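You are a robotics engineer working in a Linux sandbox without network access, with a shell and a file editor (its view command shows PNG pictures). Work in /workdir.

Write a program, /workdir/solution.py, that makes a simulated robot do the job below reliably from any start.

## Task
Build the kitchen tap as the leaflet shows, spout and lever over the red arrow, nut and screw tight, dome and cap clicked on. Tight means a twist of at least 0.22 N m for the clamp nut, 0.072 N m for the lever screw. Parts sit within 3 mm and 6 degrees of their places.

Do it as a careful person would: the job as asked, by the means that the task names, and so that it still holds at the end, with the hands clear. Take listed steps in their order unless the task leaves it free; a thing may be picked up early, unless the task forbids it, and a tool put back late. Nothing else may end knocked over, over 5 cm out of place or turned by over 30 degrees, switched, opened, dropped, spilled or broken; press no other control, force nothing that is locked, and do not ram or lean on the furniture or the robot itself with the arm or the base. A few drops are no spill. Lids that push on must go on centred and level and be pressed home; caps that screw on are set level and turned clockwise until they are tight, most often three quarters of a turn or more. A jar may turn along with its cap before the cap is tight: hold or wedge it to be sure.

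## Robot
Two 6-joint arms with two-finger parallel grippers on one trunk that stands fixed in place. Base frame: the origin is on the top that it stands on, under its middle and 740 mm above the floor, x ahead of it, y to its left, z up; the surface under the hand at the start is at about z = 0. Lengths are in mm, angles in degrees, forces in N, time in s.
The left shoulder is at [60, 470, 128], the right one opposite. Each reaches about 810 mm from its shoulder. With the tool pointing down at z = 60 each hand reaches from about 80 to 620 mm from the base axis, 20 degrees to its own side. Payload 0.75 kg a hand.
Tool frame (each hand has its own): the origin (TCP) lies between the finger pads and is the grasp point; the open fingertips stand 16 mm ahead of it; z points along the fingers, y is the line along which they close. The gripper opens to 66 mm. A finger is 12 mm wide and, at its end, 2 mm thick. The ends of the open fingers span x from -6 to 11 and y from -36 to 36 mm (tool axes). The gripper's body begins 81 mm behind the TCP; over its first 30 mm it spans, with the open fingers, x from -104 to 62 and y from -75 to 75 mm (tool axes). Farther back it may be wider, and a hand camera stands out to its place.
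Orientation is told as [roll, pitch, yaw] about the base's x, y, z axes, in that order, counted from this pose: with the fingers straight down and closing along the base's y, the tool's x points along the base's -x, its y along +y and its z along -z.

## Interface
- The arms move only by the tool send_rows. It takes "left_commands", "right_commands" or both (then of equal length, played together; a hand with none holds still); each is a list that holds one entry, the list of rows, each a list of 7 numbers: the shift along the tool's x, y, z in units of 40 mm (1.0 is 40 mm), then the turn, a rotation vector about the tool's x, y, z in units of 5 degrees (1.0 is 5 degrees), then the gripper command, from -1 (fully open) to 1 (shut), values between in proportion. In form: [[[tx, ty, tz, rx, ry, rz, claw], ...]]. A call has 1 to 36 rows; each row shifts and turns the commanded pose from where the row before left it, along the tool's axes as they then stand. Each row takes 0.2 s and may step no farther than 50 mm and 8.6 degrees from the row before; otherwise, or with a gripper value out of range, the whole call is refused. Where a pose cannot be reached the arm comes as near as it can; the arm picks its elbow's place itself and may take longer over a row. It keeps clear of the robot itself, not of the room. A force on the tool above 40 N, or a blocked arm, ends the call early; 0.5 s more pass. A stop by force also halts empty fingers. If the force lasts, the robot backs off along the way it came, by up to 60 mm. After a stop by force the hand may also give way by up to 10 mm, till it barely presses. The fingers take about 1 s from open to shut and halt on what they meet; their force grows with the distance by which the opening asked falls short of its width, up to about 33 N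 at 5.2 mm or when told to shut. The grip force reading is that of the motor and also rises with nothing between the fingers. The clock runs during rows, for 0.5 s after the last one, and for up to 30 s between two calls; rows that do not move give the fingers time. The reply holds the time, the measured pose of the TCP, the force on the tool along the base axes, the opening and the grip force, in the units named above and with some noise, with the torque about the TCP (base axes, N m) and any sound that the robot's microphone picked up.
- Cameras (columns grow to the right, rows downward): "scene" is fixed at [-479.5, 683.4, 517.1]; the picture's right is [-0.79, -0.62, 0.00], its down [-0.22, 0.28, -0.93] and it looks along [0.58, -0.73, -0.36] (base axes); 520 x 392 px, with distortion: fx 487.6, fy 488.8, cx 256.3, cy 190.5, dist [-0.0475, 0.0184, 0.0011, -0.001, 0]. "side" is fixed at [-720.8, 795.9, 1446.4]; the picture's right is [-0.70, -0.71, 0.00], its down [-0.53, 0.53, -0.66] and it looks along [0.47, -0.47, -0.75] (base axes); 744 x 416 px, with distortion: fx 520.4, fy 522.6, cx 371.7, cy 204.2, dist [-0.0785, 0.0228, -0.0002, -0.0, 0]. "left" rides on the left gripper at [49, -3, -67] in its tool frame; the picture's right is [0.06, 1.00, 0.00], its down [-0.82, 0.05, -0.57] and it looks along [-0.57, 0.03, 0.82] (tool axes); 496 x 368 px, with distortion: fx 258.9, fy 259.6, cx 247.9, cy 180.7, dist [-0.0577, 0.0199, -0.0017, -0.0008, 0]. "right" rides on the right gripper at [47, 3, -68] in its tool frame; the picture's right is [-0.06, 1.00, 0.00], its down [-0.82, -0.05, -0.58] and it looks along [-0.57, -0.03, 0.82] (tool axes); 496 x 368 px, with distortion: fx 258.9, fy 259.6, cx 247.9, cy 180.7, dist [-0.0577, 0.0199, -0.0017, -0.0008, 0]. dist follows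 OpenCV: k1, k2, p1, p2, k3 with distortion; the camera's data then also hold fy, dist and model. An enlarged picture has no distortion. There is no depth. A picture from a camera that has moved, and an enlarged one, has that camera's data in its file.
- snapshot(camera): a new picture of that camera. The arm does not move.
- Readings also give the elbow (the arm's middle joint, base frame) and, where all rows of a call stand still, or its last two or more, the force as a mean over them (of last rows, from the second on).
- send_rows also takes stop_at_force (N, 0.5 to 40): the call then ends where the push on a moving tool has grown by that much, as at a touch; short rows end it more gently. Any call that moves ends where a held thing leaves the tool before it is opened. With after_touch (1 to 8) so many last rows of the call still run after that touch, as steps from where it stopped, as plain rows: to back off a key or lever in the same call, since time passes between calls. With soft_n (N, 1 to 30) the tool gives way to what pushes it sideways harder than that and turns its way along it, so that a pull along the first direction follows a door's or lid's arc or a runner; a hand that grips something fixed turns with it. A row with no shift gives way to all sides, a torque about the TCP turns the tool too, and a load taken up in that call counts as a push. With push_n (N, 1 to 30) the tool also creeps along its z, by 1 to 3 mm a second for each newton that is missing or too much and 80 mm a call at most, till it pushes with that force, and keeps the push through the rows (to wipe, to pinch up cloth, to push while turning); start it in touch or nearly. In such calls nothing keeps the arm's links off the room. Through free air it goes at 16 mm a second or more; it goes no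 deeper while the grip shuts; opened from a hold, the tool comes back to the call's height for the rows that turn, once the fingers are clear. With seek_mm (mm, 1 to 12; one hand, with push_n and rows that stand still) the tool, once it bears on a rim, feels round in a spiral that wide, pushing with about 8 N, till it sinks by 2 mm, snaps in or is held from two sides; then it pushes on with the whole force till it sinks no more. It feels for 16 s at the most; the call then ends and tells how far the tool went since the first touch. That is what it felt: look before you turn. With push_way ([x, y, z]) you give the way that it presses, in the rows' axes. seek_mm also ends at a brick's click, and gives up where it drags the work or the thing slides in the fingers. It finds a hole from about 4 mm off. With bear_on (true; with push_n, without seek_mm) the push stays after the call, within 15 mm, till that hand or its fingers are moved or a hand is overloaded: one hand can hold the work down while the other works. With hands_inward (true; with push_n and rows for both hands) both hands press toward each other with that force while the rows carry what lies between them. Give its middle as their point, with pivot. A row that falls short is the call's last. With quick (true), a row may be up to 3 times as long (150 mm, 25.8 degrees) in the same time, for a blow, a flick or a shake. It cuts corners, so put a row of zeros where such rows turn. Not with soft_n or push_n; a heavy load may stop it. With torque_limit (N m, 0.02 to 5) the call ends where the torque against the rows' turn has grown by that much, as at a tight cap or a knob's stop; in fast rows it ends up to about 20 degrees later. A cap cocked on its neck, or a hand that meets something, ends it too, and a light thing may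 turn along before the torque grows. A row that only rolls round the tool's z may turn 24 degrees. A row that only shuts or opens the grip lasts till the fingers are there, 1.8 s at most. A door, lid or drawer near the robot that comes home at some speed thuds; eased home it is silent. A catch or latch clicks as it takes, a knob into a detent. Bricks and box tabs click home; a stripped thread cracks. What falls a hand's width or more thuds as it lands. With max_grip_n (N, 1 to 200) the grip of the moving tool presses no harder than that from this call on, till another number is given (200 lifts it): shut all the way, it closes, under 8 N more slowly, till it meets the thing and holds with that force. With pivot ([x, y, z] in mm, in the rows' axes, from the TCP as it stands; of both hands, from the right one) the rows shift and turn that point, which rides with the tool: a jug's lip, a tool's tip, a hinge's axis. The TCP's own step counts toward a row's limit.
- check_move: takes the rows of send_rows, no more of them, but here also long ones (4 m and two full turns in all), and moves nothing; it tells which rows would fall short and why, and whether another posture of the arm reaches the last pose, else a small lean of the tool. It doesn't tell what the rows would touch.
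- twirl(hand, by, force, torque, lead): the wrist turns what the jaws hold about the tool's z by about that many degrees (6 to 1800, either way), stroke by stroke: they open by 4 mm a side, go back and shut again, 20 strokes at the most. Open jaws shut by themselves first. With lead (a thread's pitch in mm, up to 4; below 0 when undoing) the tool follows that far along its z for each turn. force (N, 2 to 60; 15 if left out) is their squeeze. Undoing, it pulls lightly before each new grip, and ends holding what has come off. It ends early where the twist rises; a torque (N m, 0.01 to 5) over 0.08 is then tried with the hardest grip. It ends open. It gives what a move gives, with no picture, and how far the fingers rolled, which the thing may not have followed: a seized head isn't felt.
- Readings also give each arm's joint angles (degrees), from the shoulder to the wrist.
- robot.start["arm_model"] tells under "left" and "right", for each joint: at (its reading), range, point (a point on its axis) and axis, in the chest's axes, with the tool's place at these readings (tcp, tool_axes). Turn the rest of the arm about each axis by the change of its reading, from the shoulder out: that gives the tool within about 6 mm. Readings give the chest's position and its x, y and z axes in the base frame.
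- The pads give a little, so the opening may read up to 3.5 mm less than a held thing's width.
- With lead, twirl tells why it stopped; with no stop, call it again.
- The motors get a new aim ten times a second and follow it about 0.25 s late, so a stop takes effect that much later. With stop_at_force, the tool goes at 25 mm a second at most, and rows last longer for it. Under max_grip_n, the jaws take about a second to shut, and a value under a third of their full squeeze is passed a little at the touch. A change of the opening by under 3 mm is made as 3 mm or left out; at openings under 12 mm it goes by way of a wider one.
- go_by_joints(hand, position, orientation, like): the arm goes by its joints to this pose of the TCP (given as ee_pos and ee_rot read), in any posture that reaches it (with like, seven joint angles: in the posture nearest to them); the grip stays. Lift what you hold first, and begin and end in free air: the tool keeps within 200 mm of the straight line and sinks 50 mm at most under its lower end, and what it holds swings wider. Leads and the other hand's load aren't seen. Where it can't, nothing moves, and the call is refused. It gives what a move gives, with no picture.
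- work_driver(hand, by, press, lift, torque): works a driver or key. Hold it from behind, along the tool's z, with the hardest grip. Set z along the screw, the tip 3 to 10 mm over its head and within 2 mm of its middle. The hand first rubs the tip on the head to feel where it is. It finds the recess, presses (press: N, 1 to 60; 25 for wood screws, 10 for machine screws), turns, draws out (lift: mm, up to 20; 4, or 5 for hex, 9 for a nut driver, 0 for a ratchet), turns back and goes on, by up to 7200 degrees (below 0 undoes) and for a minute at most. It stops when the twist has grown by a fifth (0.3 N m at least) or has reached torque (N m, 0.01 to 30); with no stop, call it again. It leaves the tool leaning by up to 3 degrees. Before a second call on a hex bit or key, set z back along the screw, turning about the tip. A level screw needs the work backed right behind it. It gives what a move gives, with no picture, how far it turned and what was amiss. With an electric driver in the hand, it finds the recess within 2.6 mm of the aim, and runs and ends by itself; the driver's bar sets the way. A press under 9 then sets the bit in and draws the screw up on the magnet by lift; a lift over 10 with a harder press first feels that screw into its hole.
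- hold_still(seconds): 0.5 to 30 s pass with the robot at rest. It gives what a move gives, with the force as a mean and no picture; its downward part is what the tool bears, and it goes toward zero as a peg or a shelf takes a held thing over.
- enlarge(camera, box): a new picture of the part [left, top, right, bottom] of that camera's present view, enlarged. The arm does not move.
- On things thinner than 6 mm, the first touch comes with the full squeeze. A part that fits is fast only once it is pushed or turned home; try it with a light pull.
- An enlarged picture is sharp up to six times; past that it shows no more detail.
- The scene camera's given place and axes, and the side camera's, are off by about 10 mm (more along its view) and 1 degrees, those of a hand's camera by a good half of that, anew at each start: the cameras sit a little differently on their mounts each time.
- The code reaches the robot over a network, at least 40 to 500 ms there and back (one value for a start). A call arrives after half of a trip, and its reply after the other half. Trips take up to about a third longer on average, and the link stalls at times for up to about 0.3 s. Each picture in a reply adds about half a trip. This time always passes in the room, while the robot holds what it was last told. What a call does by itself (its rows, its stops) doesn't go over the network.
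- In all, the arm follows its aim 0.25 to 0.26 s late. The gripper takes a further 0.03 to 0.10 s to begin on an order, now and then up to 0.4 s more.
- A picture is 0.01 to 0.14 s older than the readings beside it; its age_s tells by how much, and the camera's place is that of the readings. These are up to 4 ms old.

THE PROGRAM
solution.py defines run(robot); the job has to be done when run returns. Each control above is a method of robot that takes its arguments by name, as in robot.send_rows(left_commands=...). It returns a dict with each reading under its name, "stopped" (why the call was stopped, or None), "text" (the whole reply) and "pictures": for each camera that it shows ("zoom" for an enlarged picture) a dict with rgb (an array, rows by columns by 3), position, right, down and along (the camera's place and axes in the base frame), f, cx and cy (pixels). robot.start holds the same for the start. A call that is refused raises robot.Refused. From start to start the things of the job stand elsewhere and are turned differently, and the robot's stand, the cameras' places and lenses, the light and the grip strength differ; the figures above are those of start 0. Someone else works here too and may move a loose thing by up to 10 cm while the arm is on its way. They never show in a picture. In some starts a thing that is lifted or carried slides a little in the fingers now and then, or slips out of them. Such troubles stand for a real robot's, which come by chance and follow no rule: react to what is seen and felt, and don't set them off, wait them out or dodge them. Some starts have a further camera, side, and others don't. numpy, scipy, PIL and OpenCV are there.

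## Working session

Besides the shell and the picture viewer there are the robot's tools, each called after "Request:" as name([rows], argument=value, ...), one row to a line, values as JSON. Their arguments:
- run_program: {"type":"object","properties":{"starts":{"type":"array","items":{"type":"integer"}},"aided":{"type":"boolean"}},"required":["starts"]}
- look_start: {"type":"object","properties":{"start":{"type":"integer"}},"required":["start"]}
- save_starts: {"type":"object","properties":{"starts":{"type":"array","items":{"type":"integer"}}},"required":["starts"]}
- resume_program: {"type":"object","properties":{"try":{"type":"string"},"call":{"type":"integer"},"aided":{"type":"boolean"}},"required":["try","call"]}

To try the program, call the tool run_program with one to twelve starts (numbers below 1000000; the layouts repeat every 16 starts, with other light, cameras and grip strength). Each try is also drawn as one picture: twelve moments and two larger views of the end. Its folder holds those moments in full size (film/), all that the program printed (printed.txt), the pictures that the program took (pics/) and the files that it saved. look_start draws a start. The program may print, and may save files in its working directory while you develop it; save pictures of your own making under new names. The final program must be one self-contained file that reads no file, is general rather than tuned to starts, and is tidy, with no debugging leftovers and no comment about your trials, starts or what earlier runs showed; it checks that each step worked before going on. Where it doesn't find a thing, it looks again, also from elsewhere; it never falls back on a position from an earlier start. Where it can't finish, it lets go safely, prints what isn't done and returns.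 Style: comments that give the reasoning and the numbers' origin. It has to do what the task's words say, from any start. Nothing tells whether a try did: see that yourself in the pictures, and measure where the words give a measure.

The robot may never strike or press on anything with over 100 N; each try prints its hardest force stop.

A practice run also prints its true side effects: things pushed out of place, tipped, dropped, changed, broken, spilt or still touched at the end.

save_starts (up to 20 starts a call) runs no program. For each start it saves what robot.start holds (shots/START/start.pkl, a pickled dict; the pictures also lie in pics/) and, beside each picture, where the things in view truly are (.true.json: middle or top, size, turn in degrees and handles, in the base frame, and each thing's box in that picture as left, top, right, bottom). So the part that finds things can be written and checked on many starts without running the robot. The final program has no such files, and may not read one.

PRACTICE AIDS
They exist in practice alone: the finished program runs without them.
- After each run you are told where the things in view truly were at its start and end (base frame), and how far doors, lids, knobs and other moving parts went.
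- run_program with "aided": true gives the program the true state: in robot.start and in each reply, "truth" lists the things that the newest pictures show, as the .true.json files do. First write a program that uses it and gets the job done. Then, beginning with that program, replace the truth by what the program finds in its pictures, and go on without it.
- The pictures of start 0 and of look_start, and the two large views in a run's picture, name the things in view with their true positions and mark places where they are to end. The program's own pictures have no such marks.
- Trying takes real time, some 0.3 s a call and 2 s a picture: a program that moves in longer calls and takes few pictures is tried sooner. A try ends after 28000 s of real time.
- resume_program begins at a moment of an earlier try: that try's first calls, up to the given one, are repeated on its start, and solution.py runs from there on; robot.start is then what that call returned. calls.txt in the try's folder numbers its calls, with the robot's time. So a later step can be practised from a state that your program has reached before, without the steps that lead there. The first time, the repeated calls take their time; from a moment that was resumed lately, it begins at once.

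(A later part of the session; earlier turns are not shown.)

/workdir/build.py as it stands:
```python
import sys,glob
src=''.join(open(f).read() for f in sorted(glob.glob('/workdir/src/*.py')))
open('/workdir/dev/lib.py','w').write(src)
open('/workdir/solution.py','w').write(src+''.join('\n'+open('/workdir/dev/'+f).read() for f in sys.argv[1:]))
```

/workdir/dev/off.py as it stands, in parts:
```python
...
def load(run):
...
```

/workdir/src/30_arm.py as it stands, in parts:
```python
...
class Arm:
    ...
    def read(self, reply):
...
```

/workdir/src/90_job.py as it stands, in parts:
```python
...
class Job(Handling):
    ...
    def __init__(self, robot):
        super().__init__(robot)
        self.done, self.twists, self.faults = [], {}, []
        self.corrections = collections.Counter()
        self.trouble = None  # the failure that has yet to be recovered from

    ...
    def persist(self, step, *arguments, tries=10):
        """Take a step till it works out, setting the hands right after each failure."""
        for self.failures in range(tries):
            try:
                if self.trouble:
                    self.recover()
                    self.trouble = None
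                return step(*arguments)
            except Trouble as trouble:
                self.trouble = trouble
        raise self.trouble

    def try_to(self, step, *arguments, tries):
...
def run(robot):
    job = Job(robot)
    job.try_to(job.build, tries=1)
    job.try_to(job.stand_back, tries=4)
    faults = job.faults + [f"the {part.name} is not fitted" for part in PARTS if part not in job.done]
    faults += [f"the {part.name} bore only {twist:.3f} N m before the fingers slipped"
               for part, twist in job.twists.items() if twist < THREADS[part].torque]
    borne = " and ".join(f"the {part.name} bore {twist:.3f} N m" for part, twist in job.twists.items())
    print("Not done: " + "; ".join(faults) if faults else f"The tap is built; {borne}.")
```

```bash
cd /workdir && cat src/30_arm.py; ls pics v | head -60
```

```text
# ---------------------------------------------------------------- one arm

# What the readings do not know: the base's tilt and shift, the six joints' zero errors, and the
# camera's tilt and shift on its mount. These are their likely sizes, from the robot's description.
ERROR_SPREAD = np.array([0.6] * 3 + [4.0] * 3 + [1.2, 1.0, 1.0, 3.0, 2.5, 3.0] + [0.6] * 3 + [6, 6, 12])
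FULL_OPENING = 66.0
SHOULDER = np.eye(6)[1]
GIVE = np.array([4, 6, 7, 4, 3.2, 8])  # each joint stays within so many degrees of its command, even under load
TOUCH = 6.5  # friction alone makes Fz read up to 4 N while the hand sinks
TIP = np.array([3.7, 0, 15.8])  # midway between the fingertips, which end a little off the tool's axis


def camera_pose(picture):
    axes = np.array([picture["right"], picture["down"], picture["along"]]).T
    return pose(Rotation.from_matrix(axes).as_matrix(), picture["position"])


class Arm:
    """Moves one arm by true poses. q holds the joint angles as read, aim those commanded."""

    def __init__(self, robot, side):
        self.robot, self.side = robot, side
        self.chain = Chain(robot.start, side)
        self.lens = robot.start["pictures"][side]
        self.told_mount = inv(self.chain.tool) @ camera_pose(self.lens)
        self.set_errors(np.zeros(len(ERROR_SPREAD)))
        self.heard, self.slipped = "", False
        self.read(robot.start)
        self.aim, self.slack = self.q.copy(), True  # slack: the shoulder may be anywhere in its play
        self.opening = FULL_OPENING
        self.part, self.held = None, None  # what is in the fingers, and its pose in the tool's frame

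    def set_errors(self, errors):
        self.errors = errors
        self.base = shift(self.chain.shoulder) @ from_six(errors[:6]) @ shift(-self.chain.shoulder)
        self.zeros = errors[6:12]
        self.mount = self.told_mount @ from_six(errors[12:])

    def tool_at(self, q):
        return self.base @ self.chain.forward(q + self.zeros)

    @property
    def tool(self):
        return self.tool_at(self.q)

    @property
    def clicked(self):
        return "snap" in self.heard or "click" in self.heard

    @property
    def by_faces(self):
        """Whether the part is held by its top and its foot, and not by its wall."""
        return abs(self.held[1, 2]) > 0.7

    @property
    def holding(self):
        if self.part is None or self.slipped:
            return False
        return abs(self.width + 1 - (self.part.corners[:, 2].max() if self.by_faces else self.part.span)) < 4

    @property
    def twist(self):
        """The torque against a clockwise turn. About the tool's own axis, only the last joint's friction shows."""
        return -self.moment @ self.chain.forward(self.q)[:3, 2]

    def solve(self, T, spare=3.0):
        """Joint readings at which the tool truly has this pose, or None."""
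        q = self.chain.inverse(inv(self.base) @ T)
        q = None if q is None else q - self.zeros
        return q if self.chain.allows(q, spare) else None

    def joints_from(self, told):
        """Poses are reported finer than joint angles, except where the elbow is nearly straight."""
        q = self.chain.inverse(told)
        return q if q is not None and np.abs(q - self.q).max() < 3 else self.q

    def joints_of(self, picture):
        return self.joints_from(camera_pose(picture) @ inv(self.told_mount))

    def read(self, reply):
        side = self.side
        self.q = np.array(reply[side + "_joint angles"])[JOINTS]
        attitude = Rotation.from_euler("xyz", reply[side + "_ee_rot"], degrees=True).as_matrix()
        self.q = self.joints_from(pose(attitude, reply[side + "_ee_pos"]) @ DOWN)
        self.force = np.array(reply.get(side + "_mean force", reply[side + "_force"]))
        self.moment = np.array(reply[side + "_moment"])
        self.width = reply[side + "_width"]
        self.heard += reply.get("heard", "")

    def steps(self, path):
        poses = [self.chain.forward(q) for q in path]
        return np.array([to_six(inv(a) @ b) for a, b in zip(poses, poses[1:])])

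    def send(self, aims, speed=40.0, rest=0, **options):
        """Command a line of joint angles at so many mm a row. Returns why it ended early, or None."""
        path = [self.aim]
        for aim in aims:
            last = path[-1]
            turns, shifts = np.linalg.norm(self.steps(np.linspace(last, aim, 9)).reshape(8, 2, 3), axis=2).max(0) * 8
            size = max(shifts, 5.5 * turns, 5.5 * np.abs(aim - last).max())
            count = max(1, math.ceil(size / speed))  # 40 mm go with 7.3 degrees, under a row's 50 and 8.6
            path += list(np.linspace(last, aim, count + 1)[1:])
        return self.play(self.steps(path + [path[-1]] * rest), path[-1], **options)

    def play(self, steps, aim, **options):
        self.slack = True
        claw = 1 - 2 * self.opening / FULL_OPENING
        rows = [np.r_[step[3:] / 40, step[:3] / 5, claw].tolist() for step in steps]
        for first in range(0, len(rows), 36):
            reply = self.robot.send_rows(**{self.side + "_commands": [rows[first:first + 36]]}, **options)
            self.read(reply)
            why = reply["stopped"] or ("out of reach" if "out of reach" in reply["text"] else None)
            if why:
                self.aim = self.q.copy()  # the robot does the same
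                self.slipped |= "left the tool" in why
                return why
        self.aim = aim
        if (np.abs(aim - self.q) > GIVE).any():  # near a joint's end, or near itself, the robot drops rows without a word
            self.resync()
            return "it fell short"
        return None

    def roll(self, angle, step=20, **options):
        """Turn the last joint alone, clockwise as seen along the fingers; its reading then falls."""
        count = max(1, math.ceil(abs(angle) / step))
        return self.play([np.r_[0, 0, angle / count, 0, 0, 0]] * count, self.aim - np.eye(6)[5] * angle, **options)

    def hoist(self, q):
        """A command that leaves the tool no lower than q has it, whichever way the shoulder came."""
        return q - SHOULDER * math.hypot(*(apply(self.tool_at(q), self.chain.wrist_in_tool) - self.chain.shoulder)[:2]) / 200

    def follow(self, path):
        """Go through these joint angles, in free air."""
        why = self.send([self.hoist(q) for q in path], 28 if self.part else 40)
        if why:
            raise Trouble(f"the {self.side} arm was stopped on its way: {why}")

    def levers(self, point):
        """How the tool turns and a point of it moves for a degree of each joint."""
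        at, columns = apply(self.tool, point), []
        for link, axis, on_axis in zip(self.chain.links(self.q + self.zeros), self.chain.axes, self.chain.points):
            axis = (self.base @ link)[:3, :3] @ axis
            columns.append(np.r_[axis, np.radians(cross(axis, at - apply(self.base @ link, on_axis)))])
        return np.array(columns).T

    def change_for(self, move, twist=(0, 0, 0), point=TIP):
        """The change of joint angles that shifts a point of the tool and turns the tool about it."""
        at = apply(self.tool, point)
        now, then = (self.chain.inverse(inv(self.base) @ T @ self.tool)
                     for T in (np.eye(4), shift(at + move) @ turn(twist) @ shift(-at)))
        if now is None or then is None:
            raise Trouble(f"the {self.side} arm is at the end of its reach")
        return wrap(then - now)

    def but_shoulder(self, change, point):
        """The change of the other joints that comes nearest to doing the same."""
        levers = self.levers(point) * np.c_[[1, 1, 1, 2, 2, 0.5]]
        return np.insert(np.linalg.lstsq(np.delete(levers, 1, 1), levers @ change, rcond=None)[0], 1, 0)

    def nudge(self, move, twist=(0, 0, 0), point=TIP, speed=6.0):
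        """A fine move that never takes the shoulder back.

        On the forward side of its play the shoulder's friction bears a push; on the other side
        it gives way at once and tilts the tool.
        """
        change = self.change_for(move, twist, point)
        if change[1] < 0:
            change = self.but_shoulder(change, point)
        if self.slack:
            change[1] += max(0, self.q[1] - self.aim[1] - 0.4)
        why = self.send([self.aim + change], speed)
        self.slack = False
        return why

    def miss(self, T, point=TIP):
        return apply(T, point) - apply(self.tool, point), rotvec(T @ inv(self.tool))

    def settle(self, T, point=TIP, across=0.5, upright=2.0, tries=14):
        """Come down on a pose from above, till a point of the tool is within so many mm of its place."""
        for _ in range(tries):
            move, twist = self.miss(T, point)
            if math.hypot(*move[:2]) < across and move[2] > -upright and np.linalg.norm(twist) < 0.6 + across / 2:
                return True
            gain = 0.8 if move[2] < -8 else 0.55
            move[2] = min(0, move[2] + 1.2)  # the arm creeps on by that much
            if self.nudge(move * gain, twist * gain, point) or self.force[2] > 2 * TOUCH:
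                raise Trouble(f"the {self.side} hand met something on its way down")
        return False

    def sink(self, T, point, step, force):
        """Lower a point of the tool onto its place in T, or till Fz reads that force. Returns the mm left."""
        behind = 0.0
        while True:
            move, twist = self.miss(T, point)
            if move[2] > -0.5 or self.force[2] > force or behind > 4 + force / 2 or math.hypot(*move[:2]) > 5:
                return -move[2]
            down = min(step, 0.3 - move[2])
            aside = (move - move.clip(-0.2, 0.2)).clip(-1.2, 1.2) / 2  # a stuck joint that is pushed on jumps
            if self.nudge(np.r_[aside[:2], -down], twist.clip(-1, 1) * 0.3, point):
                return -self.miss(T, point)[0][2]
            behind = max(0.0, 0.9 * behind + down - (self.miss(T, point)[0][2] - move[2]))

    def press(self, point, force):
        """Bear straight down till Fz reads that force. Shoulder and elbow give about 0.25 degrees per N m."""
        for _ in range(12):
            if self.force[2] > force - 1 or self.clicked:
                break
            torques = -np.degrees(self.levers(point)[5]) / 1000 * min(6, force - self.force[2])
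            if self.send([self.aim + torques * [0, 0.12, 0.25, 0, 0, 0]], 4):
                break

    def relax(self):
        """Stop pushing; otherwise the hand would plunge as the fingers open."""
        self.send([self.q - 0.6 * SHOULDER], 6)

    def poise(self, T, point):
        """Bring a point of the tool to rest at its place in T, from a few mm off.

        In the middle of its play the shoulder does not creep. The elbow still sticks and slips,
        so the place has to hold for two calls running.
        """
        self.send([np.where(SHOULDER, (self.q + self.hoist(self.q)) / 2, self.aim)], 12)
        was_there = False
        for _ in range(18):
            move = self.miss(T, point)[0]
            if move[2] < 0 and self.force[2] > TOUCH:
                move[2] = 0
            there = math.hypot(*move[:2]) < 1.2 and abs(move[2]) < 0.8
            if there and was_there:
                break
            step, was_there = (move / 2).clip(-1, 1) * (not there), there
            self.send([self.aim + self.but_shoulder(self.change_for(step, point=point), point)], 6)

    def lift(self, rise):
        path = raised(self, self.q, self.tool[2, 3] + rise, 12)
        return self.send([self.hoist(q) for q in path[1:]], 14)

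    def grip(self, opening, rest=3, **options):
        self.opening = float(np.clip(opening, 0, FULL_OPENING))
        self.send([], rest=rest, **options)

    def resync(self):
        """After the robot's own routines the command is unknown; only this call sets it outright."""
        aim = self.q - 0.6 * SHOULDER
        T = self.chain.forward(aim)
        attitude = Rotation.from_matrix((T @ DOWN)[:3, :3]).as_euler("xyz", degrees=True)
        with contextlib.suppress(self.robot.Refused):
            self.read(self.robot.go_by_joints(hand=self.side, position=T[:3, 3].tolist(), orientation=attitude.tolist(),
                                              like=np.insert(aim, 2, 0).tolist()))
            self.aim = aim

    def picture(self, low, high):
        """An enlarged picture of the view between two corners, given as shares of its size."""
        box = np.round(np.array([low, high]) * self.lens["rgb"].shape[1::-1]).astype(int)
        return View(self, self.robot.enlarge(camera=self.side, box=box.ravel().tolist())["pictures"]["zoom"])

    def look(self, points, margin=10.0):
        """A picture enlarged on these points, with a margin in mm."""
        size = np.array(self.lens["rgb"].shape[1::-1])
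        seen = apply(inv(self.tool @ self.mount), np.atleast_2d(points))
        depth = np.maximum(seen[:, 2:], 20)
        flat = seen[:, :2] / depth
        flat = flat * (1 + self.lens["dist"][0] * np.minimum((flat ** 2).sum(1, keepdims=True), 1))
        at, pad = [self.lens["cx"], self.lens["cy"]] + self.lens["f"] * flat, self.lens["f"] * margin / depth
        low, high = ((at - pad).min(0) / size).clip(0, 1), ((at + pad).max(0) / size).clip(0, 1)
        half = max((high - low).max(), 1 / 6) / 2  # no detail is gained past six times
        middle = np.clip((low + high) / 2, half, 1 - half)
        return self.picture(middle - half, middle + half)
pics:

v:
1.png
2.png
3.png
a.png
all_left.png
all_right.png
all_scene.png
all_side.png
b.png
cartridge.png
m.png
m15.png
m2.png
m9.png
spout.png
```

```bash
cd /workdir && find runs -name "*.png" | grep -v film.png | head -40; echo; find runs -name "*.png" | grep -v film.png | wc -l; ls runs | head -20; ls -la v; cat dev/e1.py dev/e2.py | head -60; cat dev/dbg.py | head -120
```

```text
runs/025_start61/film/05_483s.png

1
002_start15
003_start15
004_start15
005_start15
006_start14
006_start15
006_start2
006_start9
007_start15
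007_start20
007_start37
008_start15
009_start15
010_start16
010_start17
010_start18
010_start19
010_start20
010_start21
010_start22
total 35956
drwxr-xr-x 2 agent agent    4096 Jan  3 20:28 .
drwxr-xr-x 9 agent agent    4096 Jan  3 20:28 ..
-rw-r--r-- 1 agent agent  387683 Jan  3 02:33 1.png
-rw-r--r-- 1 agent agent  121158 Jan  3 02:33 2.png
-rw-r--r-- 1 agent agent  315944 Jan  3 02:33 3.png
-rw-r--r-- 1 agent agent  782326 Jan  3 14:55 a.png
-rw-r--r-- 1 agent agent 4304417 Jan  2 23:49 all_left.png
-rw-r--r-- 1 agent agent 4026771 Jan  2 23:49 all_right.png
-rw-r--r-- 1 agent agent 5571269 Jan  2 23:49 all_scene.png
-rw-r--r-- 1 agent agent 8547986 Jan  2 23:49 all_side.png
-rw-r--r-- 1 agent agent  494241 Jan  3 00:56 b.png
-rw-r--r-- 1 agent agent  408195 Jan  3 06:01 cartridge.png
-rw-r--r-- 1 agent agent 6248726 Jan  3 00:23 m.png
-rw-r--r-- 1 agent agent  974439 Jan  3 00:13 m15.png
-rw-r--r-- 1 agent agent 2452646 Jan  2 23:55 m2.png
-rw-r--r-- 1 agent agent  973873 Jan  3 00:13 m9.png
-rw-r--r-- 1 agent agent 1178527 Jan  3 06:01 spout.png
def main(robot):
    T=truth(robot.start)
    L=Arm(robot,'left'); R=Arm(robot,'right')
    R.go([200,-350,300],ori(0)); R.show()
    def view(A,P,yaw,pitch,dist,size):
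        c=np.array([48,0,-67.5]); a=np.array([-0.57,0,0.82])
        for dy in [0,20,-20,40,-40,60,-60,80,-80,100,-100]:
            Rt=ori(yaw+dy,pitch); p=np.array(P)-Rt@(c+a*dist)
            if min(A.ch.margin(A.ch.ik(x,Rt,A.q)) for x in (p,np.array([*p[:2],max(p[2],240)])))>4: break
        else: print('no view'); return
        A.go([*A.cp[:2],max(A.cp[2],240)]); A.go([*p[:2],max(p[2],240)],Rt); A.go(p,Rt,still=1); A.show('view')
        pic=robot.snapshot(camera=A.side)['pictures'][A.side]
        u=proj(pic,P); h=size/dist*259/2+18
        robot.enlarge(camera=A.side,box=box(u,h*1.3,h))
    for n,sz in [('base ring',54),('slip ring',60)]:
        view(L,T[n]['centre'],20,35,170,sz); view(L,T[n]['centre'],0,-15,170,sz)
    view(L,T['tap spout']['centre'],0,35,300,170)
    view(L,[290,15,110],20,35,170,50);view(L,[290,15,90],-20,0,200,90); view(L,[290,15,90],-60,-35,200,90)
    L.go([*L.cp[:2],260]); L.go([250,350,300],ori(-40))
    for n,sz in [('dome cover',54),('lever cap',22),('clamp nut',47),('tap lever',80)]:
        view(R,T[n]['centre'],-30,35,170,sz); view(R,T[n]['centre'],10,-15,170,sz)
    view(R,T['lever screw']['centre'],0,0,170,20)
    view(R,T['tap cartridge']['centre'],60,0,330,70)
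    view(R,[409,-235,130],0,-35,260,170)
    view(R,[409,-235,209],-30,35,170,40)
    view(R,[290,15,100],90,-20,180,70)
def main(robot):
    L=Arm(robot,'left'); R=Arm(robot,'right')
    R.go([200,-150,300],ori(90,-55)); R.show()
    L.go([200,200,300],ori(-90)); 
    for yaw,cl in [(-90,-1),(-90,1),(0,-1)]:
        L.claw=cl; L.go([200,200,270],ori(yaw),still=6); L.show()
        pic=robot.snapshot(camera='right')['pictures']['right']
        robot.enlarge(camera='right',box=box(proj(pic,L.p+[0,0,90]),125,93))
        robot.enlarge(camera='right',box=box(proj(pic,L.p+[0,0,10]),50,37))
    L.go([200,200,120],ori(0))
    for cl in [-1,-0.3,0.4,1]:
        L.claw=cl; L.go(L.cp,still=6); L.show()
        robot.snapshot(camera='left')
        robot.enlarge(camera='left',box=[130,60,370,238])

# ======== development only ========
import pickle, os, time, traceback
np.set_printoptions(precision=2, suppress=True, linewidth=220)
class D:
    f = None; clock = 0; n = 0; truth = {}; depth = 0; L = []; views = []; calls = 0; cell = None; text = ''; snaps = {}
def log(*a):
    if D.f is None: D.f = open('trace.txt', 'w')
    print(f'{D.clock:6.1f}', ' ' * D.depth, *a, file=D.f, flush=True)
def r1(v): return np.round(np.asarray(v, float), 1)
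def ps(T): return f'{r1(T[:3, 3])} h{heading(T):.1f} l{lean(T):.1f}'
class Log:
    def __init__(s, robot):
        s.r = robot; s.start = robot.start; s.Refused = robot.Refused; s.add('start', {}, robot.start)
    def add(s, name, kw, r):
        q = {k: v for k, v in r.items() if k not in ('pictures', 'text')}
        q['pictures'] = {c: {k: v for k, v in p.items() if k != 'rgb'} for c, p in r.get('pictures', {}).items()}
        D.L.append((name, kw, q)); D.clock = r.get('clock', D.clock); D.calls += 1
        for t in r.get('truth', []): D.truth[t['name']] = t
        if name not in ('start', 'enlarge', 'snapshot'):
            ex = [l for l in r['text'].split('\n') if not l.startswith(('left_', 'right_', 'chest', 'clock', 'stops so')) and 'joints allow' not in l]
            if ex: log('>>', name, ' | '.join(ex)[:420])
    def __getattr__(s, name):
        def f(**kw):
            c = D.cell
            if c: D.snaps[D.calls] = dict({a.side: (a.aim.copy(), a.opening, a.part and a.part.name, a.held) for a in c.arms}, places={p.name: T for p, T in c.places.items()}, done=[p.name for p in c.done])
            r = getattr(s.r, name)(**kw); s.add(name, kw, r); return r
        return f
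def short(a):
    if isinstance(a, Arm): return a.side
    if isinstance(a, Part): return a.name
    if isinstance(a, Fit): return f'Fit({ps(a.pose)} s{a.share:.2f} n{a.count})'
    if isinstance(a, np.ndarray): return ps(a) if a.shape == (4, 4) else str(r1(a)) if a.size < 8 else '..'
    if isinstance(a, (float, np.floating)): return f'{a:.2f}'
    if isinstance(a, (int, bool, str, np.bool_, np.integer, type(None))): return str(a)
    if isinstance(a, tuple) and len(a) < 4: return '(' + ','.join(short(x) for x in a) + ')'
    return '.'
def trace(cls, *names, enter=True):
    for name in names:
        def make(fn, name):
            def g(self, *a, **k):
                head = f'{name}({",".join(short(x) for x in a)})'
                if enter: log(head, f'#{D.calls}'); D.depth += 1
                try: r = fn(self, *a, **k)
                except Trouble as e: log('!!', name, e); raise
                finally: D.depth -= enter
                if not enter: log(head, '->', short(r))
                elif r is not None: log(name, '->', short(r))
                return r
            return g
        if hasattr(cls, name): setattr(cls, name, make(getattr(cls, name), name))
def draw(view, outline, T, camera=None, hidden=None, text='', im=None):
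    o = Overlay(view, view.camera if camera is None else camera, outline, view.fingers() if hidden is None else hidden)
    im = view.rgb[:, :, ::-1].copy() if im is None else im
    _, at, _, _ = o.lay(T); _, found, _, cl = o.match(T, 2)
    for a, f, c in zip(at, found, cl): cv2.circle(im, tuple(np.round(a * 8).astype(int)), 7, (0, 255, 0) if c > 0 and np.linalg.norm(a - f) < 1.5 else (255, 0, 255), -1, cv2.LINE_AA, 3)
    cv2.putText(im, text, (3, 360), 0, .45, (0, 0, 255))
    return im
_picture = Arm.picture
def picture(self, *a):
    v = _picture(self, *a); v.index = len(D.views)
    D.views.append(dict(side=self.side, q=v.q, width=v.width, f=v.f, centre=v.centre, clock=D.clock, truth=dict(D.truth), part=self.part and self.part.name, held=self.held))
    return v
Arm.picture = picture
_fit_part = fit_part
def fit_part(view, part, *a, **k):
    fit = _fit_part(view, part, *a, **k)
    log(f'fit v{view.index}', part.name, short(fit)); D.views[view.index].setdefault('fits', []).append((part.name, fit.pose, fit.share, fit.count))
    return fit
_nudge = Arm.nudge
def nudge(self, move, twist=(0, 0, 0), point=TIP, *a, **k):
    before = apply(self.tool, point); r = _nudge(self, move, twist, point, *a, **k)
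    log('.', r1(move), r1(twist), 'got', r1(apply(self.tool, point) - before), 'at', r1(apply(self.tool, point)), 'F', np.round(self.force), 'M', np.round(self.moment, 2), 'w', self.width)
    return r
Arm.nudge = nudge
_settle = Arm.settle
def settle(self, T, point=TIP, *a, **k):
    n = D.calls; r = _settle(self, T, point, *a, **k); m = self.miss(T, point)
    log('settle', r, D.calls - n, r1(m[0]), r1(m[1])); return r
Arm.settle = settle
trace(Calibration, 'add_stand', 'add_fingers', enter=False)
def save():
    c = D.cell
    pickle.dump(D.L, open('log.pkl', 'wb'))
    pickle.dump(dict(snaps=D.snaps, overviews=[v.index for v in c.overviews], details=[v.index for v in c.details], views=D.views, errors={a.side: a.errors for a in c.arms}, stand=c.calibration and c.stand, clutter=c.clutter,
                     places={p.name: T for p, T in c.places.items()}), open('state.pkl', 'wb'))
_init = Cell.__init__
def init(self, robot): D.cell = self; _init(self, robot)
Cell.__init__ = init
real_run = globals().get('run')
def run(robot):
    t = time.process_time()
    try: main(Log(robot))
    except Exception: log(traceback.format_exc()); print("CRASH", traceback.format_exc()[-100:])
    finally: log('cpu', round(time.process_time() - t)); save()
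```

```bash
cd /workdir && python3 - <<'E'
import json,glob
for f in sorted(glob.glob('shots/*/pics/*.true.json')):
    d=json.load(open(f))
    L=d if isinstance(d,list) else d.get('things',d)
    for t in L:
        if isinstance(t,dict) and 'leaf' in t.get('name','') and ('left' in f or 'right' in f):
            print(f,t)
E
```

```text
shots/0/pics/000_left.true.json {'name': 'leaflet', 'centre': [508.0, 70.0, 133.0], 'size': [420.0, 193.0, 265.0], 'yaw': -84.0, 'tilt': 0, 'foot_top_z': [0.0, 265.0], 'box': [46, 87, 436, 370]}
shots/0/pics/000_right.true.json {'name': 'leaflet', 'centre': [508.0, 70.0, 133.0], 'size': [420.0, 193.0, 265.0], 'yaw': -84.0, 'tilt': 0, 'foot_top_z': [0.0, 265.0], 'box': [272, 106, 503, 373]}
shots/1/pics/000_left.true.json {'name': 'leaflet', 'centre': [651.0, 108.0, 133.0], 'size': [420.0, 193.0, 265.0], 'yaw': -91.0, 'tilt': 0, 'foot_top_z': [0.0, 265.0], 'box': [99, 207, 376, 371]}
shots/1/pics/000_right.true.json {'name': 'leaflet', 'centre': [651.0, 108.0, 133.0], 'size': [420.0, 193.0, 265.0], 'yaw': -91.0, 'tilt': 0, 'foot_top_z': [0.0, 265.0], 'box': [264, 193, 503, 373]}
shots/10/pics/000_left.true.json {'name': 'leaflet', 'centre': [606.0, 30.0, 133.0], 'size': [420.0, 193.0, 265.0], 'yaw': -93.0, 'tilt': 0, 'foot_top_z': [0.0, 265.0], 'box': [-6, 160, 356, 372]}
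shots/10/pics/000_right.true.json {'name': 'leaflet', 'centre': [606.0, 30.0, 133.0], 'size': [420.0, 193.0, 265.0], 'yaw': -93.0, 'tilt': 0, 'foot_top_z': [0.0, 265.0], 'box': [265, 171, 503, 373]}
shots/11/pics/000_left.true.json {'name': 'leaflet', 'centre': [531.0, 196.0, 133.0], 'size': [420.0, 193.0, 265.0], 'yaw': -84.0, 'tilt': 0, 'foot_top_z': [0.0, 265.0], 'box': [45, 149, 410, 371]}
shots/11/pics/000_right.true.json {'name': 'leaflet', 'centre': [531.0, 196.0, 133.0], 'size': [420.0, 193.0, 265.0], 'yaw': -84.0, 'tilt': 0, 'foot_top_z': [0.0, 265.0], 'box': [304, 109, 503, 373]}
shots/12/pics/000_left.true.json {'name': 'leaflet', 'centre': [596.0, 130.0, 133.0], 'size': [420.0, 193.0, 265.0], 'yaw': -83.0, 'tilt': 0, 'foot_top_z': [0.0, 265.0], 'box': [78, 172, 403, 371]}
shots/12/pics/000_right.true.json {'name': 'leaflet', 'centre': [596.0, 130.0, 133.0], 'size': [420.0, 193.0, 265.0], 'yaw': -83.0, 'tilt': 0, 'foot_top_z': [0.0, 265.0], 'box': [276, 162, 503, 373]}
shots/13/pics/000_left.true.json {'name': 'leaflet', 'centre': [580.0, 179.0, 133.0], 'size': [420.0, 193.0, 265.0], 'yaw': -97.0, 'tilt': 0, 'foot_top_z': [0.0, 265.0], 'box': [73, 155, 424, 371]}
shots/13/pics/000_right.true.json {'name': 'leaflet', 'centre': [580.0, 179.0, 133.0], 'size': [420.0, 193.0, 265.0], 'yaw': -97.0, 'tilt': 0, 'foot_top_z': [0.0, 265.0], 'box': [314, 156, 503, 373]}
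shots/14/pics/000_left.true.json {'name': 'leaflet', 'centre': [604.0, 63.0, 133.0], 'size': [420.0, 193.0, 265.0], 'yaw': -93.0, 'tilt': 0, 'foot_top_z': [0.0, 265.0], 'box': [-9, 152, 358, 372]}
shots/14/pics/000_right.true.json {'name': 'leaflet', 'centre': [604.0, 63.0, 133.0], 'size': [420.0, 193.0, 265.0], 'yaw': -93.0, 'tilt': 0, 'foot_top_z': [0.0, 265.0], 'box': [266, 179, 503, 373]}
shots/15/pics/000_left.true.json {'name': 'leaflet', 'centre': [611.0, 25.0, 133.0], 'size': [420.0, 193.0, 265.0], 'yaw': -90.0, 'tilt': 0, 'foot_top_z': [0.0, 265.0], 'box': [71, 206, 382, 371]}
shots/15/pics/000_right.true.json {'name': 'leaflet', 'centre': [611.0, 25.0, 133.0], 'size': [420.0, 193.0, 265.0], 'yaw': -90.0, 'tilt': 0, 'foot_top_z': [0.0, 265.0], 'box': [287, 171, 503, 373]}
shots/2/pics/000_left.true.json {'name': 'leaflet', 'centre': [625.0, 129.0, 133.0], 'size': [420.0, 193.0, 265.0], 'yaw': -84.0, 'tilt': 0, 'foot_top_z': [0.0, 265.0], 'box': [75, 191, 380, 371]}
shots/2/pics/000_right.true.json {'name': 'leaflet', 'centre': [625.0, 129.0, 133.0], 'size': [420.0, 193.0, 265.0], 'yaw': -84.0, 'tilt': 0, 'foot_top_z': [0.0, 265.0], 'box': [292, 196, 503, 373]}
shots/3/pics/000_left.true.json {'name': 'leaflet', 'centre': [606.0, 102.0, 133.0], 'size': [420.0, 193.0, 265.0], 'yaw': -91.0, 'tilt': 0, 'foot_top_z': [0.0, 265.0], 'box': [101, 185, 394, 371]}
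shots/3/pics/000_right.true.json {'name': 'leaflet', 'centre': [606.0, 102.0, 133.0], 'size': [420.0, 193.0, 265.0], 'yaw': -91.0, 'tilt': 0, 'foot_top_z': [0.0, 265.0], 'box': [301, 181, 503, 373]}
shots/4/pics/000_left.true.json {'name': 'leaflet', 'centre': [611.0, 69.0, 133.0], 'size': [420.0, 193.0, 265.0], 'yaw': -86.0, 'tilt': 0, 'foot_top_z': [0.0, 265.0], 'box': [-9, 194, 307, 373]}
shots/4/pics/000_right.true.json {'name': 'leaflet', 'centre': [611.0, 69.0, 133.0], 'size': [420.0, 193.0, 265.0], 'yaw': -86.0, 'tilt': 0, 'foot_top_z': [0.0, 265.0], 'box': [274, 172, 503, 373]}
shots/5/pics/000_left.true.json {'name': 'leaflet', 'centre': [638.0, 114.0, 133.0], 'size': [420.0, 193.0, 265.0], 'yaw': -97.0, 'tilt': 0, 'foot_top_z': [0.0, 265.0], 'box': [76, 170, 391, 371]}
shots/5/pics/000_right.true.json {'name': 'leaflet', 'centre': [638.0, 114.0, 133.0], 'size': [420.0, 193.0, 265.0], 'yaw': -97.0, 'tilt': 0, 'foot_top_z': [0.0, 265.0], 'box': [282, 187, 503, 373]}
shots/6/pics/000_left.true.json {'name': 'leaflet', 'centre': [616.0, 127.0, 133.0], 'size': [420.0, 193.0, 265.0], 'yaw': -96.0, 'tilt': 0, 'foot_top_z': [0.0, 265.0], 'box': [66, 188, 358, 372]}
shots/6/pics/000_right.true.json {'name': 'leaflet', 'centre': [616.0, 127.0, 133.0], 'size': [420.0, 193.0, 265.0], 'yaw': -96.0, 'tilt': 0, 'foot_top_z': [0.0, 265.0], 'box': [278, 177, 503, 373]}
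shots/7/pics/000_left.true.json {'name': 'leaflet', 'centre': [588.0, 155.0, 133.0], 'size': [420.0, 193.0, 265.0], 'yaw': -86.0, 'tilt': 0, 'foot_top_z': [0.0, 265.0], 'box': [93, 178, 374, 371]}
shots/7/pics/000_right.true.json {'name': 'leaflet', 'centre': [588.0, 155.0, 133.0], 'size': [420.0, 193.0, 265.0], 'yaw': -86.0, 'tilt': 0, 'foot_top_z': [0.0, 265.0], 'box': [295, 130, 503, 373]}
shots/8/pics/000_left.true.json {'name': 'leaflet', 'centre': [577.0, 125.0, 133.0], 'size': [420.0, 193.0, 265.0], 'yaw': -81.0, 'tilt': 0, 'foot_top_z': [0.0, 265.0], 'box': [101, 189, 409, 371]}
shots/8/pics/000_right.true.json {'name': 'leaflet', 'centre': [577.0, 125.0, 133.0], 'size': [420.0, 193.0, 265.0], 'yaw': -81.0, 'tilt': 0, 'foot_top_z': [0.0, 265.0], 'box': [299, 174, 503, 373]}
shots/9/pics/000_left.true.json {'name': 'leaflet', 'centre': [550.0, 299.0, 133.0], 'size': [420.0, 193.0, 265.0], 'yaw': -81.0, 'tilt': 0, 'foot_top_z': [0.0, 265.0], 'box': [164, 126, 503, 373]}
shots/9/pics/000_right.true.json {'name': 'leaflet', 'centre': [550.0, 299.0, 133.0], 'size': [420.0, 193.0, 265.0], 'yaw': -81.0, 'tilt': 0, 'foot_top_z': [0.0, 265.0], 'box': [350, 159, 503, 372]}
```

```bash
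cd /workdir && python3 - <<'E'
import cv2,numpy as np
a=cv2.imread('shots/0/pics/000_left.png'); b=cv2.imread('shots/0/pics/000_scene.png')
a=cv2.resize(cv2.rotate(a,cv2.ROTATE_180),None,fx=2.2,fy=2.2,interpolation=cv2.INTER_CUBIC)
cv2.imwrite('v/leaf.png',a)
E
ls runs/002_start15 runs/003_start15 runs/004_start15 runs/005_start15
```

```text
runs/002_start15:
calls.txt
film.png
printed.txt
solution.py

runs/003_start15:
calls.txt
film.png
log.pkl
printed.txt
solution.py

runs/004_start15:
calls.txt
film.png
log.pkl
printed.txt
solution.py

runs/005_start15:
calls.txt
film.png
log.pkl
printed.txt
solution.py
```

View /workdir/v/leaf.png

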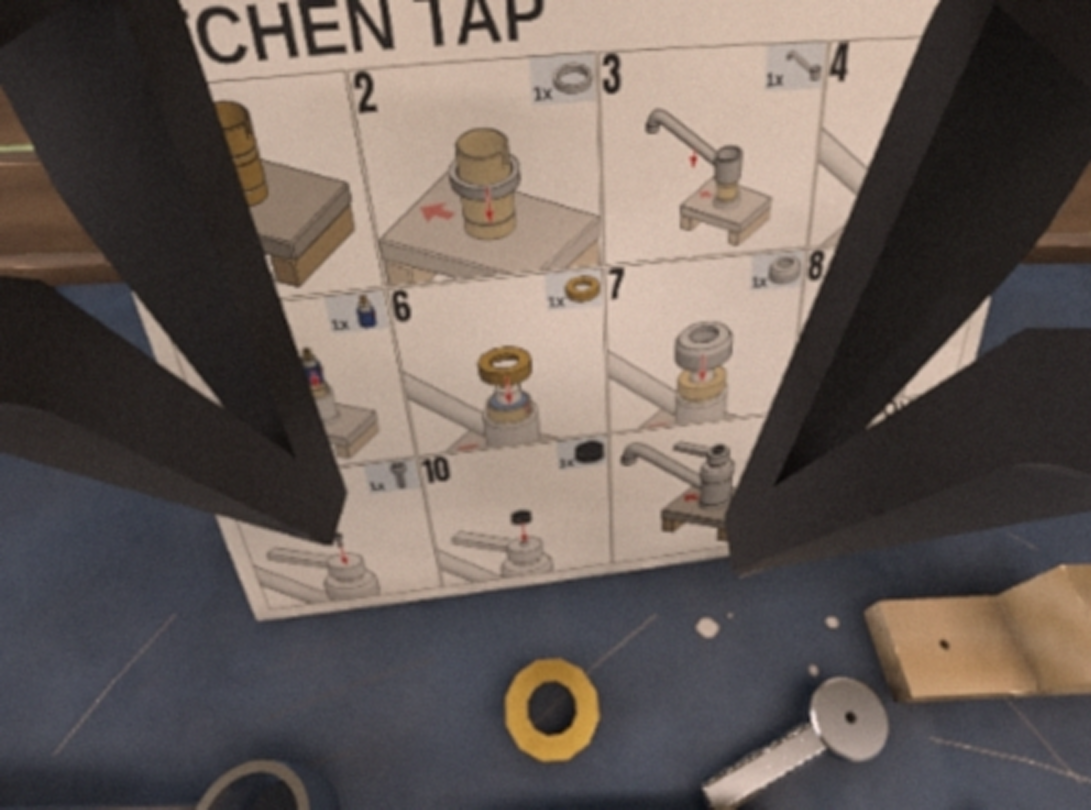

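```bash
cd /workdir && python3 - <<'E'
import cv2,numpy as np,json
tiles=[]
for k,cam in [(0,'scene'),(11,'scene'),(9,'scene'),(11,'left'),(8,'left'),(0,'right'),(11,'right'),(14,'left'),(4,'left')]:
    a=cv2.imread(f'shots/{k}/pics/000_{cam}.png')
    d=json.load(open(f'shots/{k}/pics/000_{cam}.true.json'))
    L=d if isinstance(d,list) else d.get('things',d)
    b=[t for t in L if t['name']=='leaflet'][0]['box']
    c=a[max(0,b[1]-5):b[3]+5,max(0,b[0]-5):b[2]+5]
    if cam!='scene': c=cv2.rotate(c,cv2.ROTATE_180)
    tiles.append(cv2.resize(c,(640,430),interpolation=cv2.INTER_CUBIC))
cv2.imwrite('v/leaf2.png',np.vstack([np.hstack(tiles[i:i+3]) for i in (0,3,6)]))
E
cat runs/002_start15/solution.py | tail -30
```

```text
import numpy as np, pickle
def run(robot):
    print([a for a in dir(robot) if not a.startswith('_')])
    # leaflet by the left camera
    for j,(t,b) in enumerate([(195,265),(255,325),(305,368)]):
        for i in range(4):
            l=130+i*62-j*5
            r=robot.enlarge(camera='left',box=[l-10,t,l+80,b])
    print(r['text']); print({k:(v if k!='rgb' else v.shape) for k,v in r['pictures']['zoom'].items()})
    print(r.keys())
    r=robot.enlarge(camera='left',box=[110,0,290,120])
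    r=robot.snapshot(camera='left')
    print(r['text'])
    r=robot.send_rows(left_commands=[[[0,0,0,0,0,0,-1]]])
    print(r['text'], r['pictures'].keys())
    print(r.get('truth'))
```

View /workdir/v/leaf2.png

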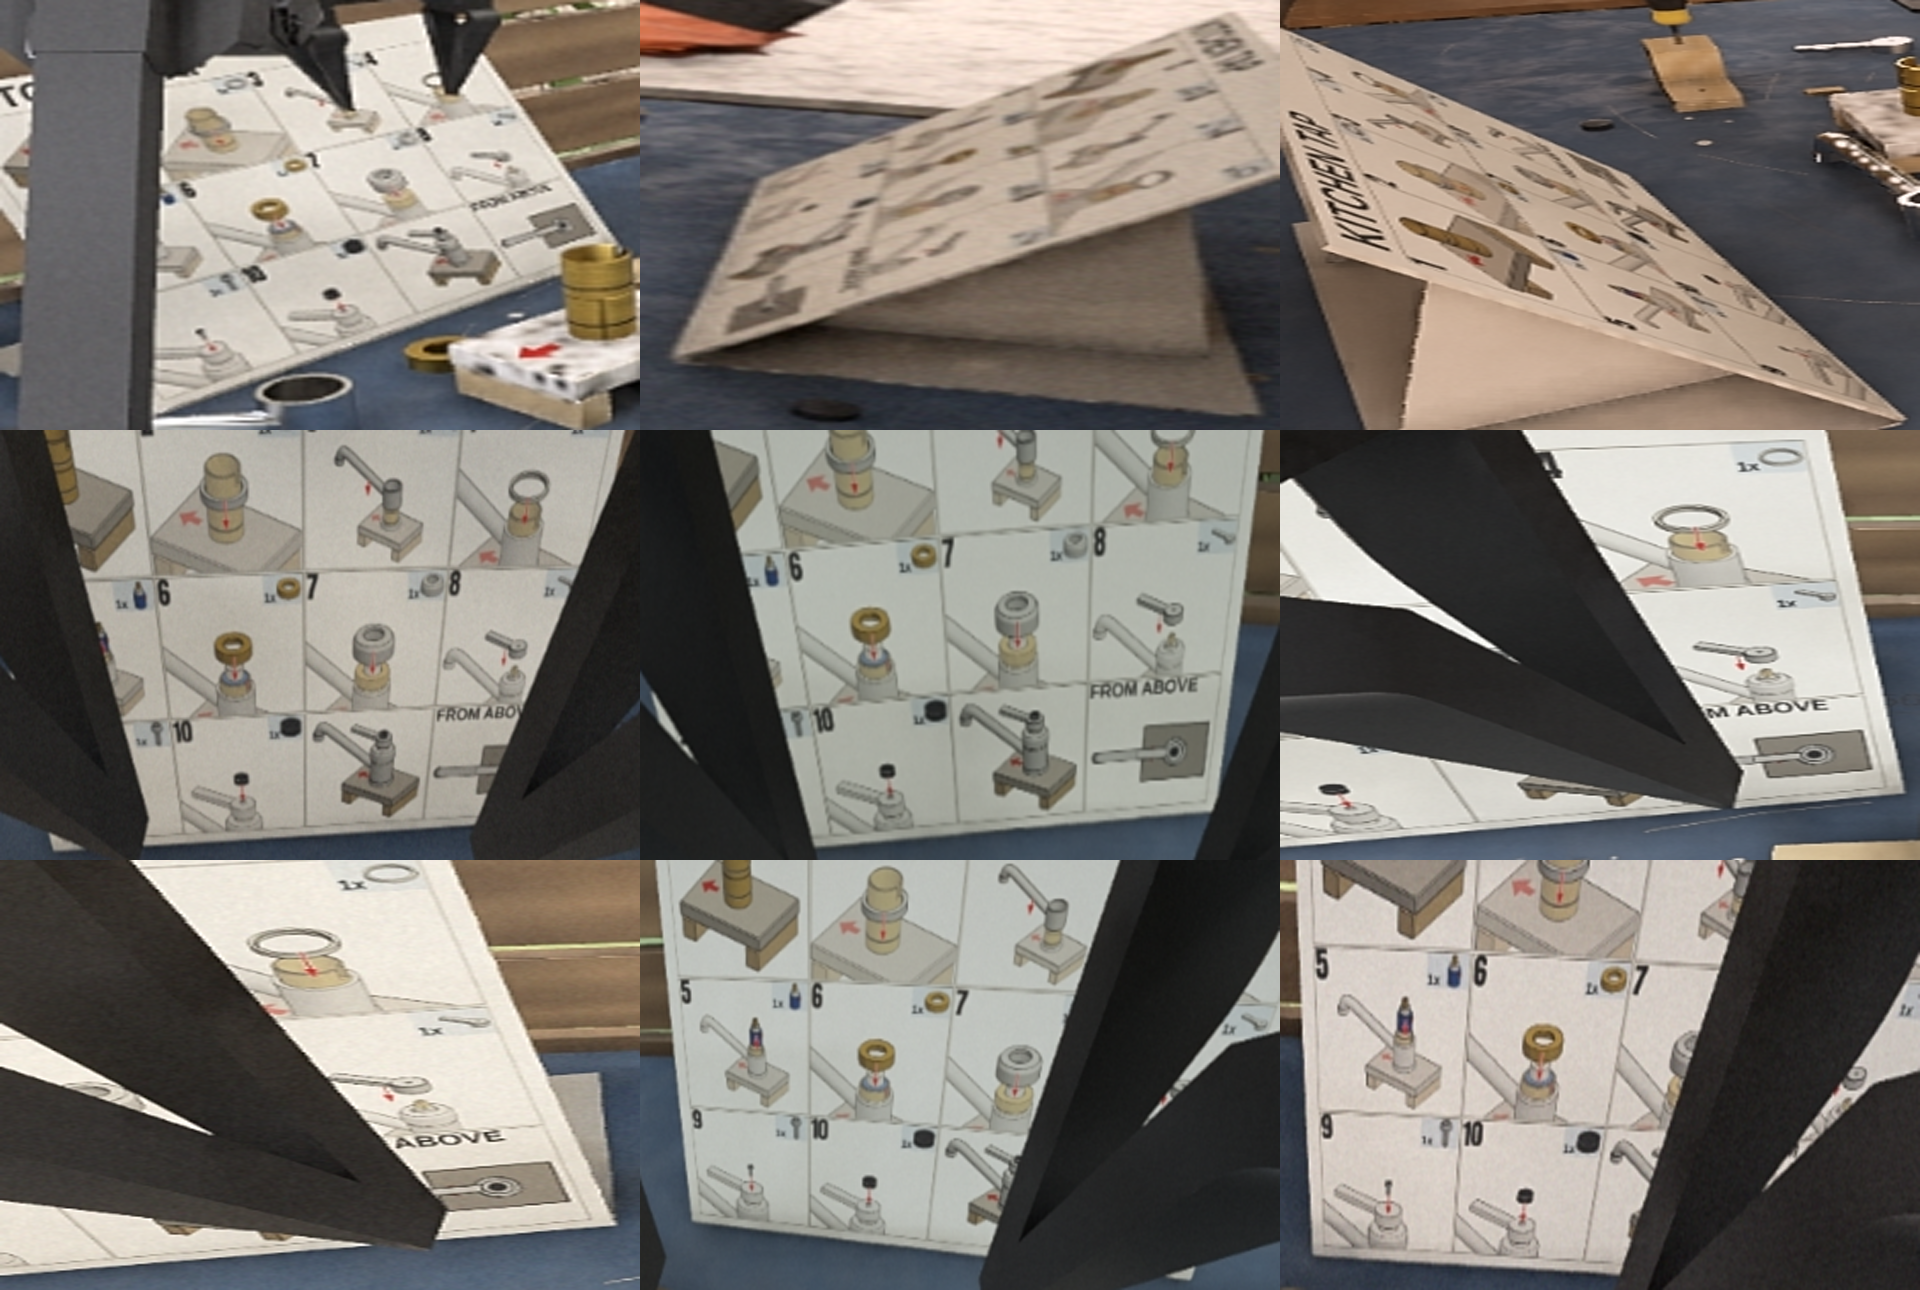

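```bash
cd /workdir && grep -h ">> send_rows" runs/04[01]_*/trace.txt runs/038_*/trace.txt | sed -E 's/^ *[0-9.]+ +//; s/[-0-9.]+/N/g' | cut -c1-200 | sort | uniq -c | sort -rn | head -20
python3 - <<'E'
import re
def sub(f,a,b):
    s=open(f).read(); assert s.count(a)==1,(f,a,s.count(a)); open(f,'w').write(s.replace(a,b))
sub('src/30_arm.py','''        self.heard, self.slipped = "", False
''','''        self.heard, self.slipped = "", False
        self.stops = []  # knocks and slips, for the report
''')
sub('src/30_arm.py','''                self.slipped |= "left the tool" in why
''','''                self.slipped |= "left the tool" in why
                if "torque" not in why:  # a thread that gets tight is meant to end the call
                    self.stops.append(f"the {self.side} arm stopped ({why})")
''')
sub('src/90_job.py','''        self.done, self.twists, self.faults = [], {}, []
''','''        self.done, self.twists, self.faults, self.setbacks = [], {}, [], []
''')
sub('src/90_job.py','''                self.trouble = trouble
''','''                self.trouble = trouble
                self.setbacks.append(str(trouble))
''')
sub('src/90_job.py','''    print("Not done: "''','''    if setbacks := job.setbacks + [stop for arm in job.arms for stop in arm.stops]:
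        print("On the way: " + "; ".join(setbacks))
    print("Not done: "''')
s=open('src/10_geometry.py').read(); open('src/10_geometry.py','w').write(re.sub(r'\n{4,}','\n\n\n',s))
E
python3 build.py && python3 -m py_compile solution.py && diff dev/clean_v1.py.txt solution.py; grep -c "" solution.py; python3 - <<'E'
import re,pickle,glob,collections
s=open('/workdir/solution.py').read()
print('blank runs',len(re.findall(r'\n{4,}',s)))
c=collections.Counter()
for f in glob.glob('/workdir/runs/04[01]_*/log.pkl')+glob.glob('/workdir/runs/038_*/log.pkl'):
    for n,k,r in pickle.load(open(f,'rb')):
        if r.get('stopped'): c[re.sub(r'[-0-9.]+','N',r['stopped'])[:160]]+=1
for k,v in c.most_common(): print(v,k)
E
ls runs | sed 's/.*start//' | sort -n | uniq | tr '\n' ' '
```

```text
     38 >> send_rows stopped in row N (left hand): the torque grew by the amount asked; the commanded pose is now the measured one
     38 >> send_rows heard: snap
     25 >> send_rows stopped in row N (left hand): the held thing left the tool; the commanded pose is now the measured one
     10 >> send_rows left hand out of reach, approached as far as the arm can: row N (row N: the arm would meet the robot's body; short by N mm and N degrees)
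      3 >> send_rows stopped in row N (right hand): the held thing left the tool; the commanded pose is now the measured one
      1 >> send_rows heard: thud | stopped in row N (right hand): the held thing left the tool; the commanded pose is now the measured one
      1 >> send_rows heard: thud | stopped in row N (left hand): the held thing left the tool; the commanded pose is now the measured one
208a209
>         self.stops = []  # knocks and slips, for the report
296a298,299
>                 if "torque" not in why:  # a thread that gets tight is meant to end the call
>                     self.stops.append(f"the {self.side} arm stopped ({why})")
1993c1996
<         self.done, self.twists, self.faults = [], {}, []
---
>         self.done, self.twists, self.faults, self.setbacks = [], {}, [], []
2299a2303
>                 self.setbacks.append(str(trouble))
2338a2343,2344
>     if setbacks := job.setbacks + [stop for arm in job.arms for stop in arm.stops]:
>         print("On the way: " + "; ".join(setbacks))
2345
blank runs 0
38 stopped in row N (left hand): the torque grew by the amount asked; the commanded pose is now the measured one
26 stopped in row N (left hand): the held thing left the tool; the commanded pose is now the measured one
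4 stopped in row N (right hand): the held thing left the tool; the commanded pose is now the measured one
0 2 4 7 9 10 12 13 14 15 16 17 18 19 20 21 22 23 24 28 33 34 36 37 41 42 43 45 46 48 49 50 51 52 53 54 55 56 57 58 59 60 61 62 63 69 70 76 85 100 101 102 103 104 105 106 107 108 109 110 111 112 113 114 115 116 117 118 119 120 121 122 123 124 125 126 127 128 129 130 131 132 134 136 138 139 140 141 142 143 144 145 146 147 149 151 152 153 168 
```

```bash
cd /workdir && python3 - <<'E'
f='src/30_arm.py'; s=open(f).read()
a='''self.stops.append(f"the {self.side} arm stopped ({why})")'''
assert s.count(a)==1
open(f,'w').write(s.replace(a,'self.stops.append(why.split(";")[0])'))
E
python3 build.py && python3 -m py_compile solution.py && cp solution.py dev/clean_v2.py.txt && md5sum solution.py && diff dev/clean_v1.py.txt solution.py; rm -rf __pycache__; df -h /workdir | tail -1
```

```text
33cb7675d9ae3ecb5acae1c4a230de11  solution.py
208a209
>         self.stops = []  # knocks and slips, for the report
296a298,299
>                 if "torque" not in why:  # a thread that gets tight is meant to end the call
>                     self.stops.append(why.split(";")[0])
1993c1996
<         self.done, self.twists, self.faults = [], {}, []
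---
>         self.done, self.twists, self.faults, self.setbacks = [], {}, [], []
2299a2303
>                 self.setbacks.append(str(trouble))
2338a2343,2344
>     if setbacks := job.setbacks + [stop for arm in job.arms for stop in arm.stops]:
>         print("On the way: " + "; ".join(setbacks))
/dev/vda        252G  2.3G   79G   3% /
```

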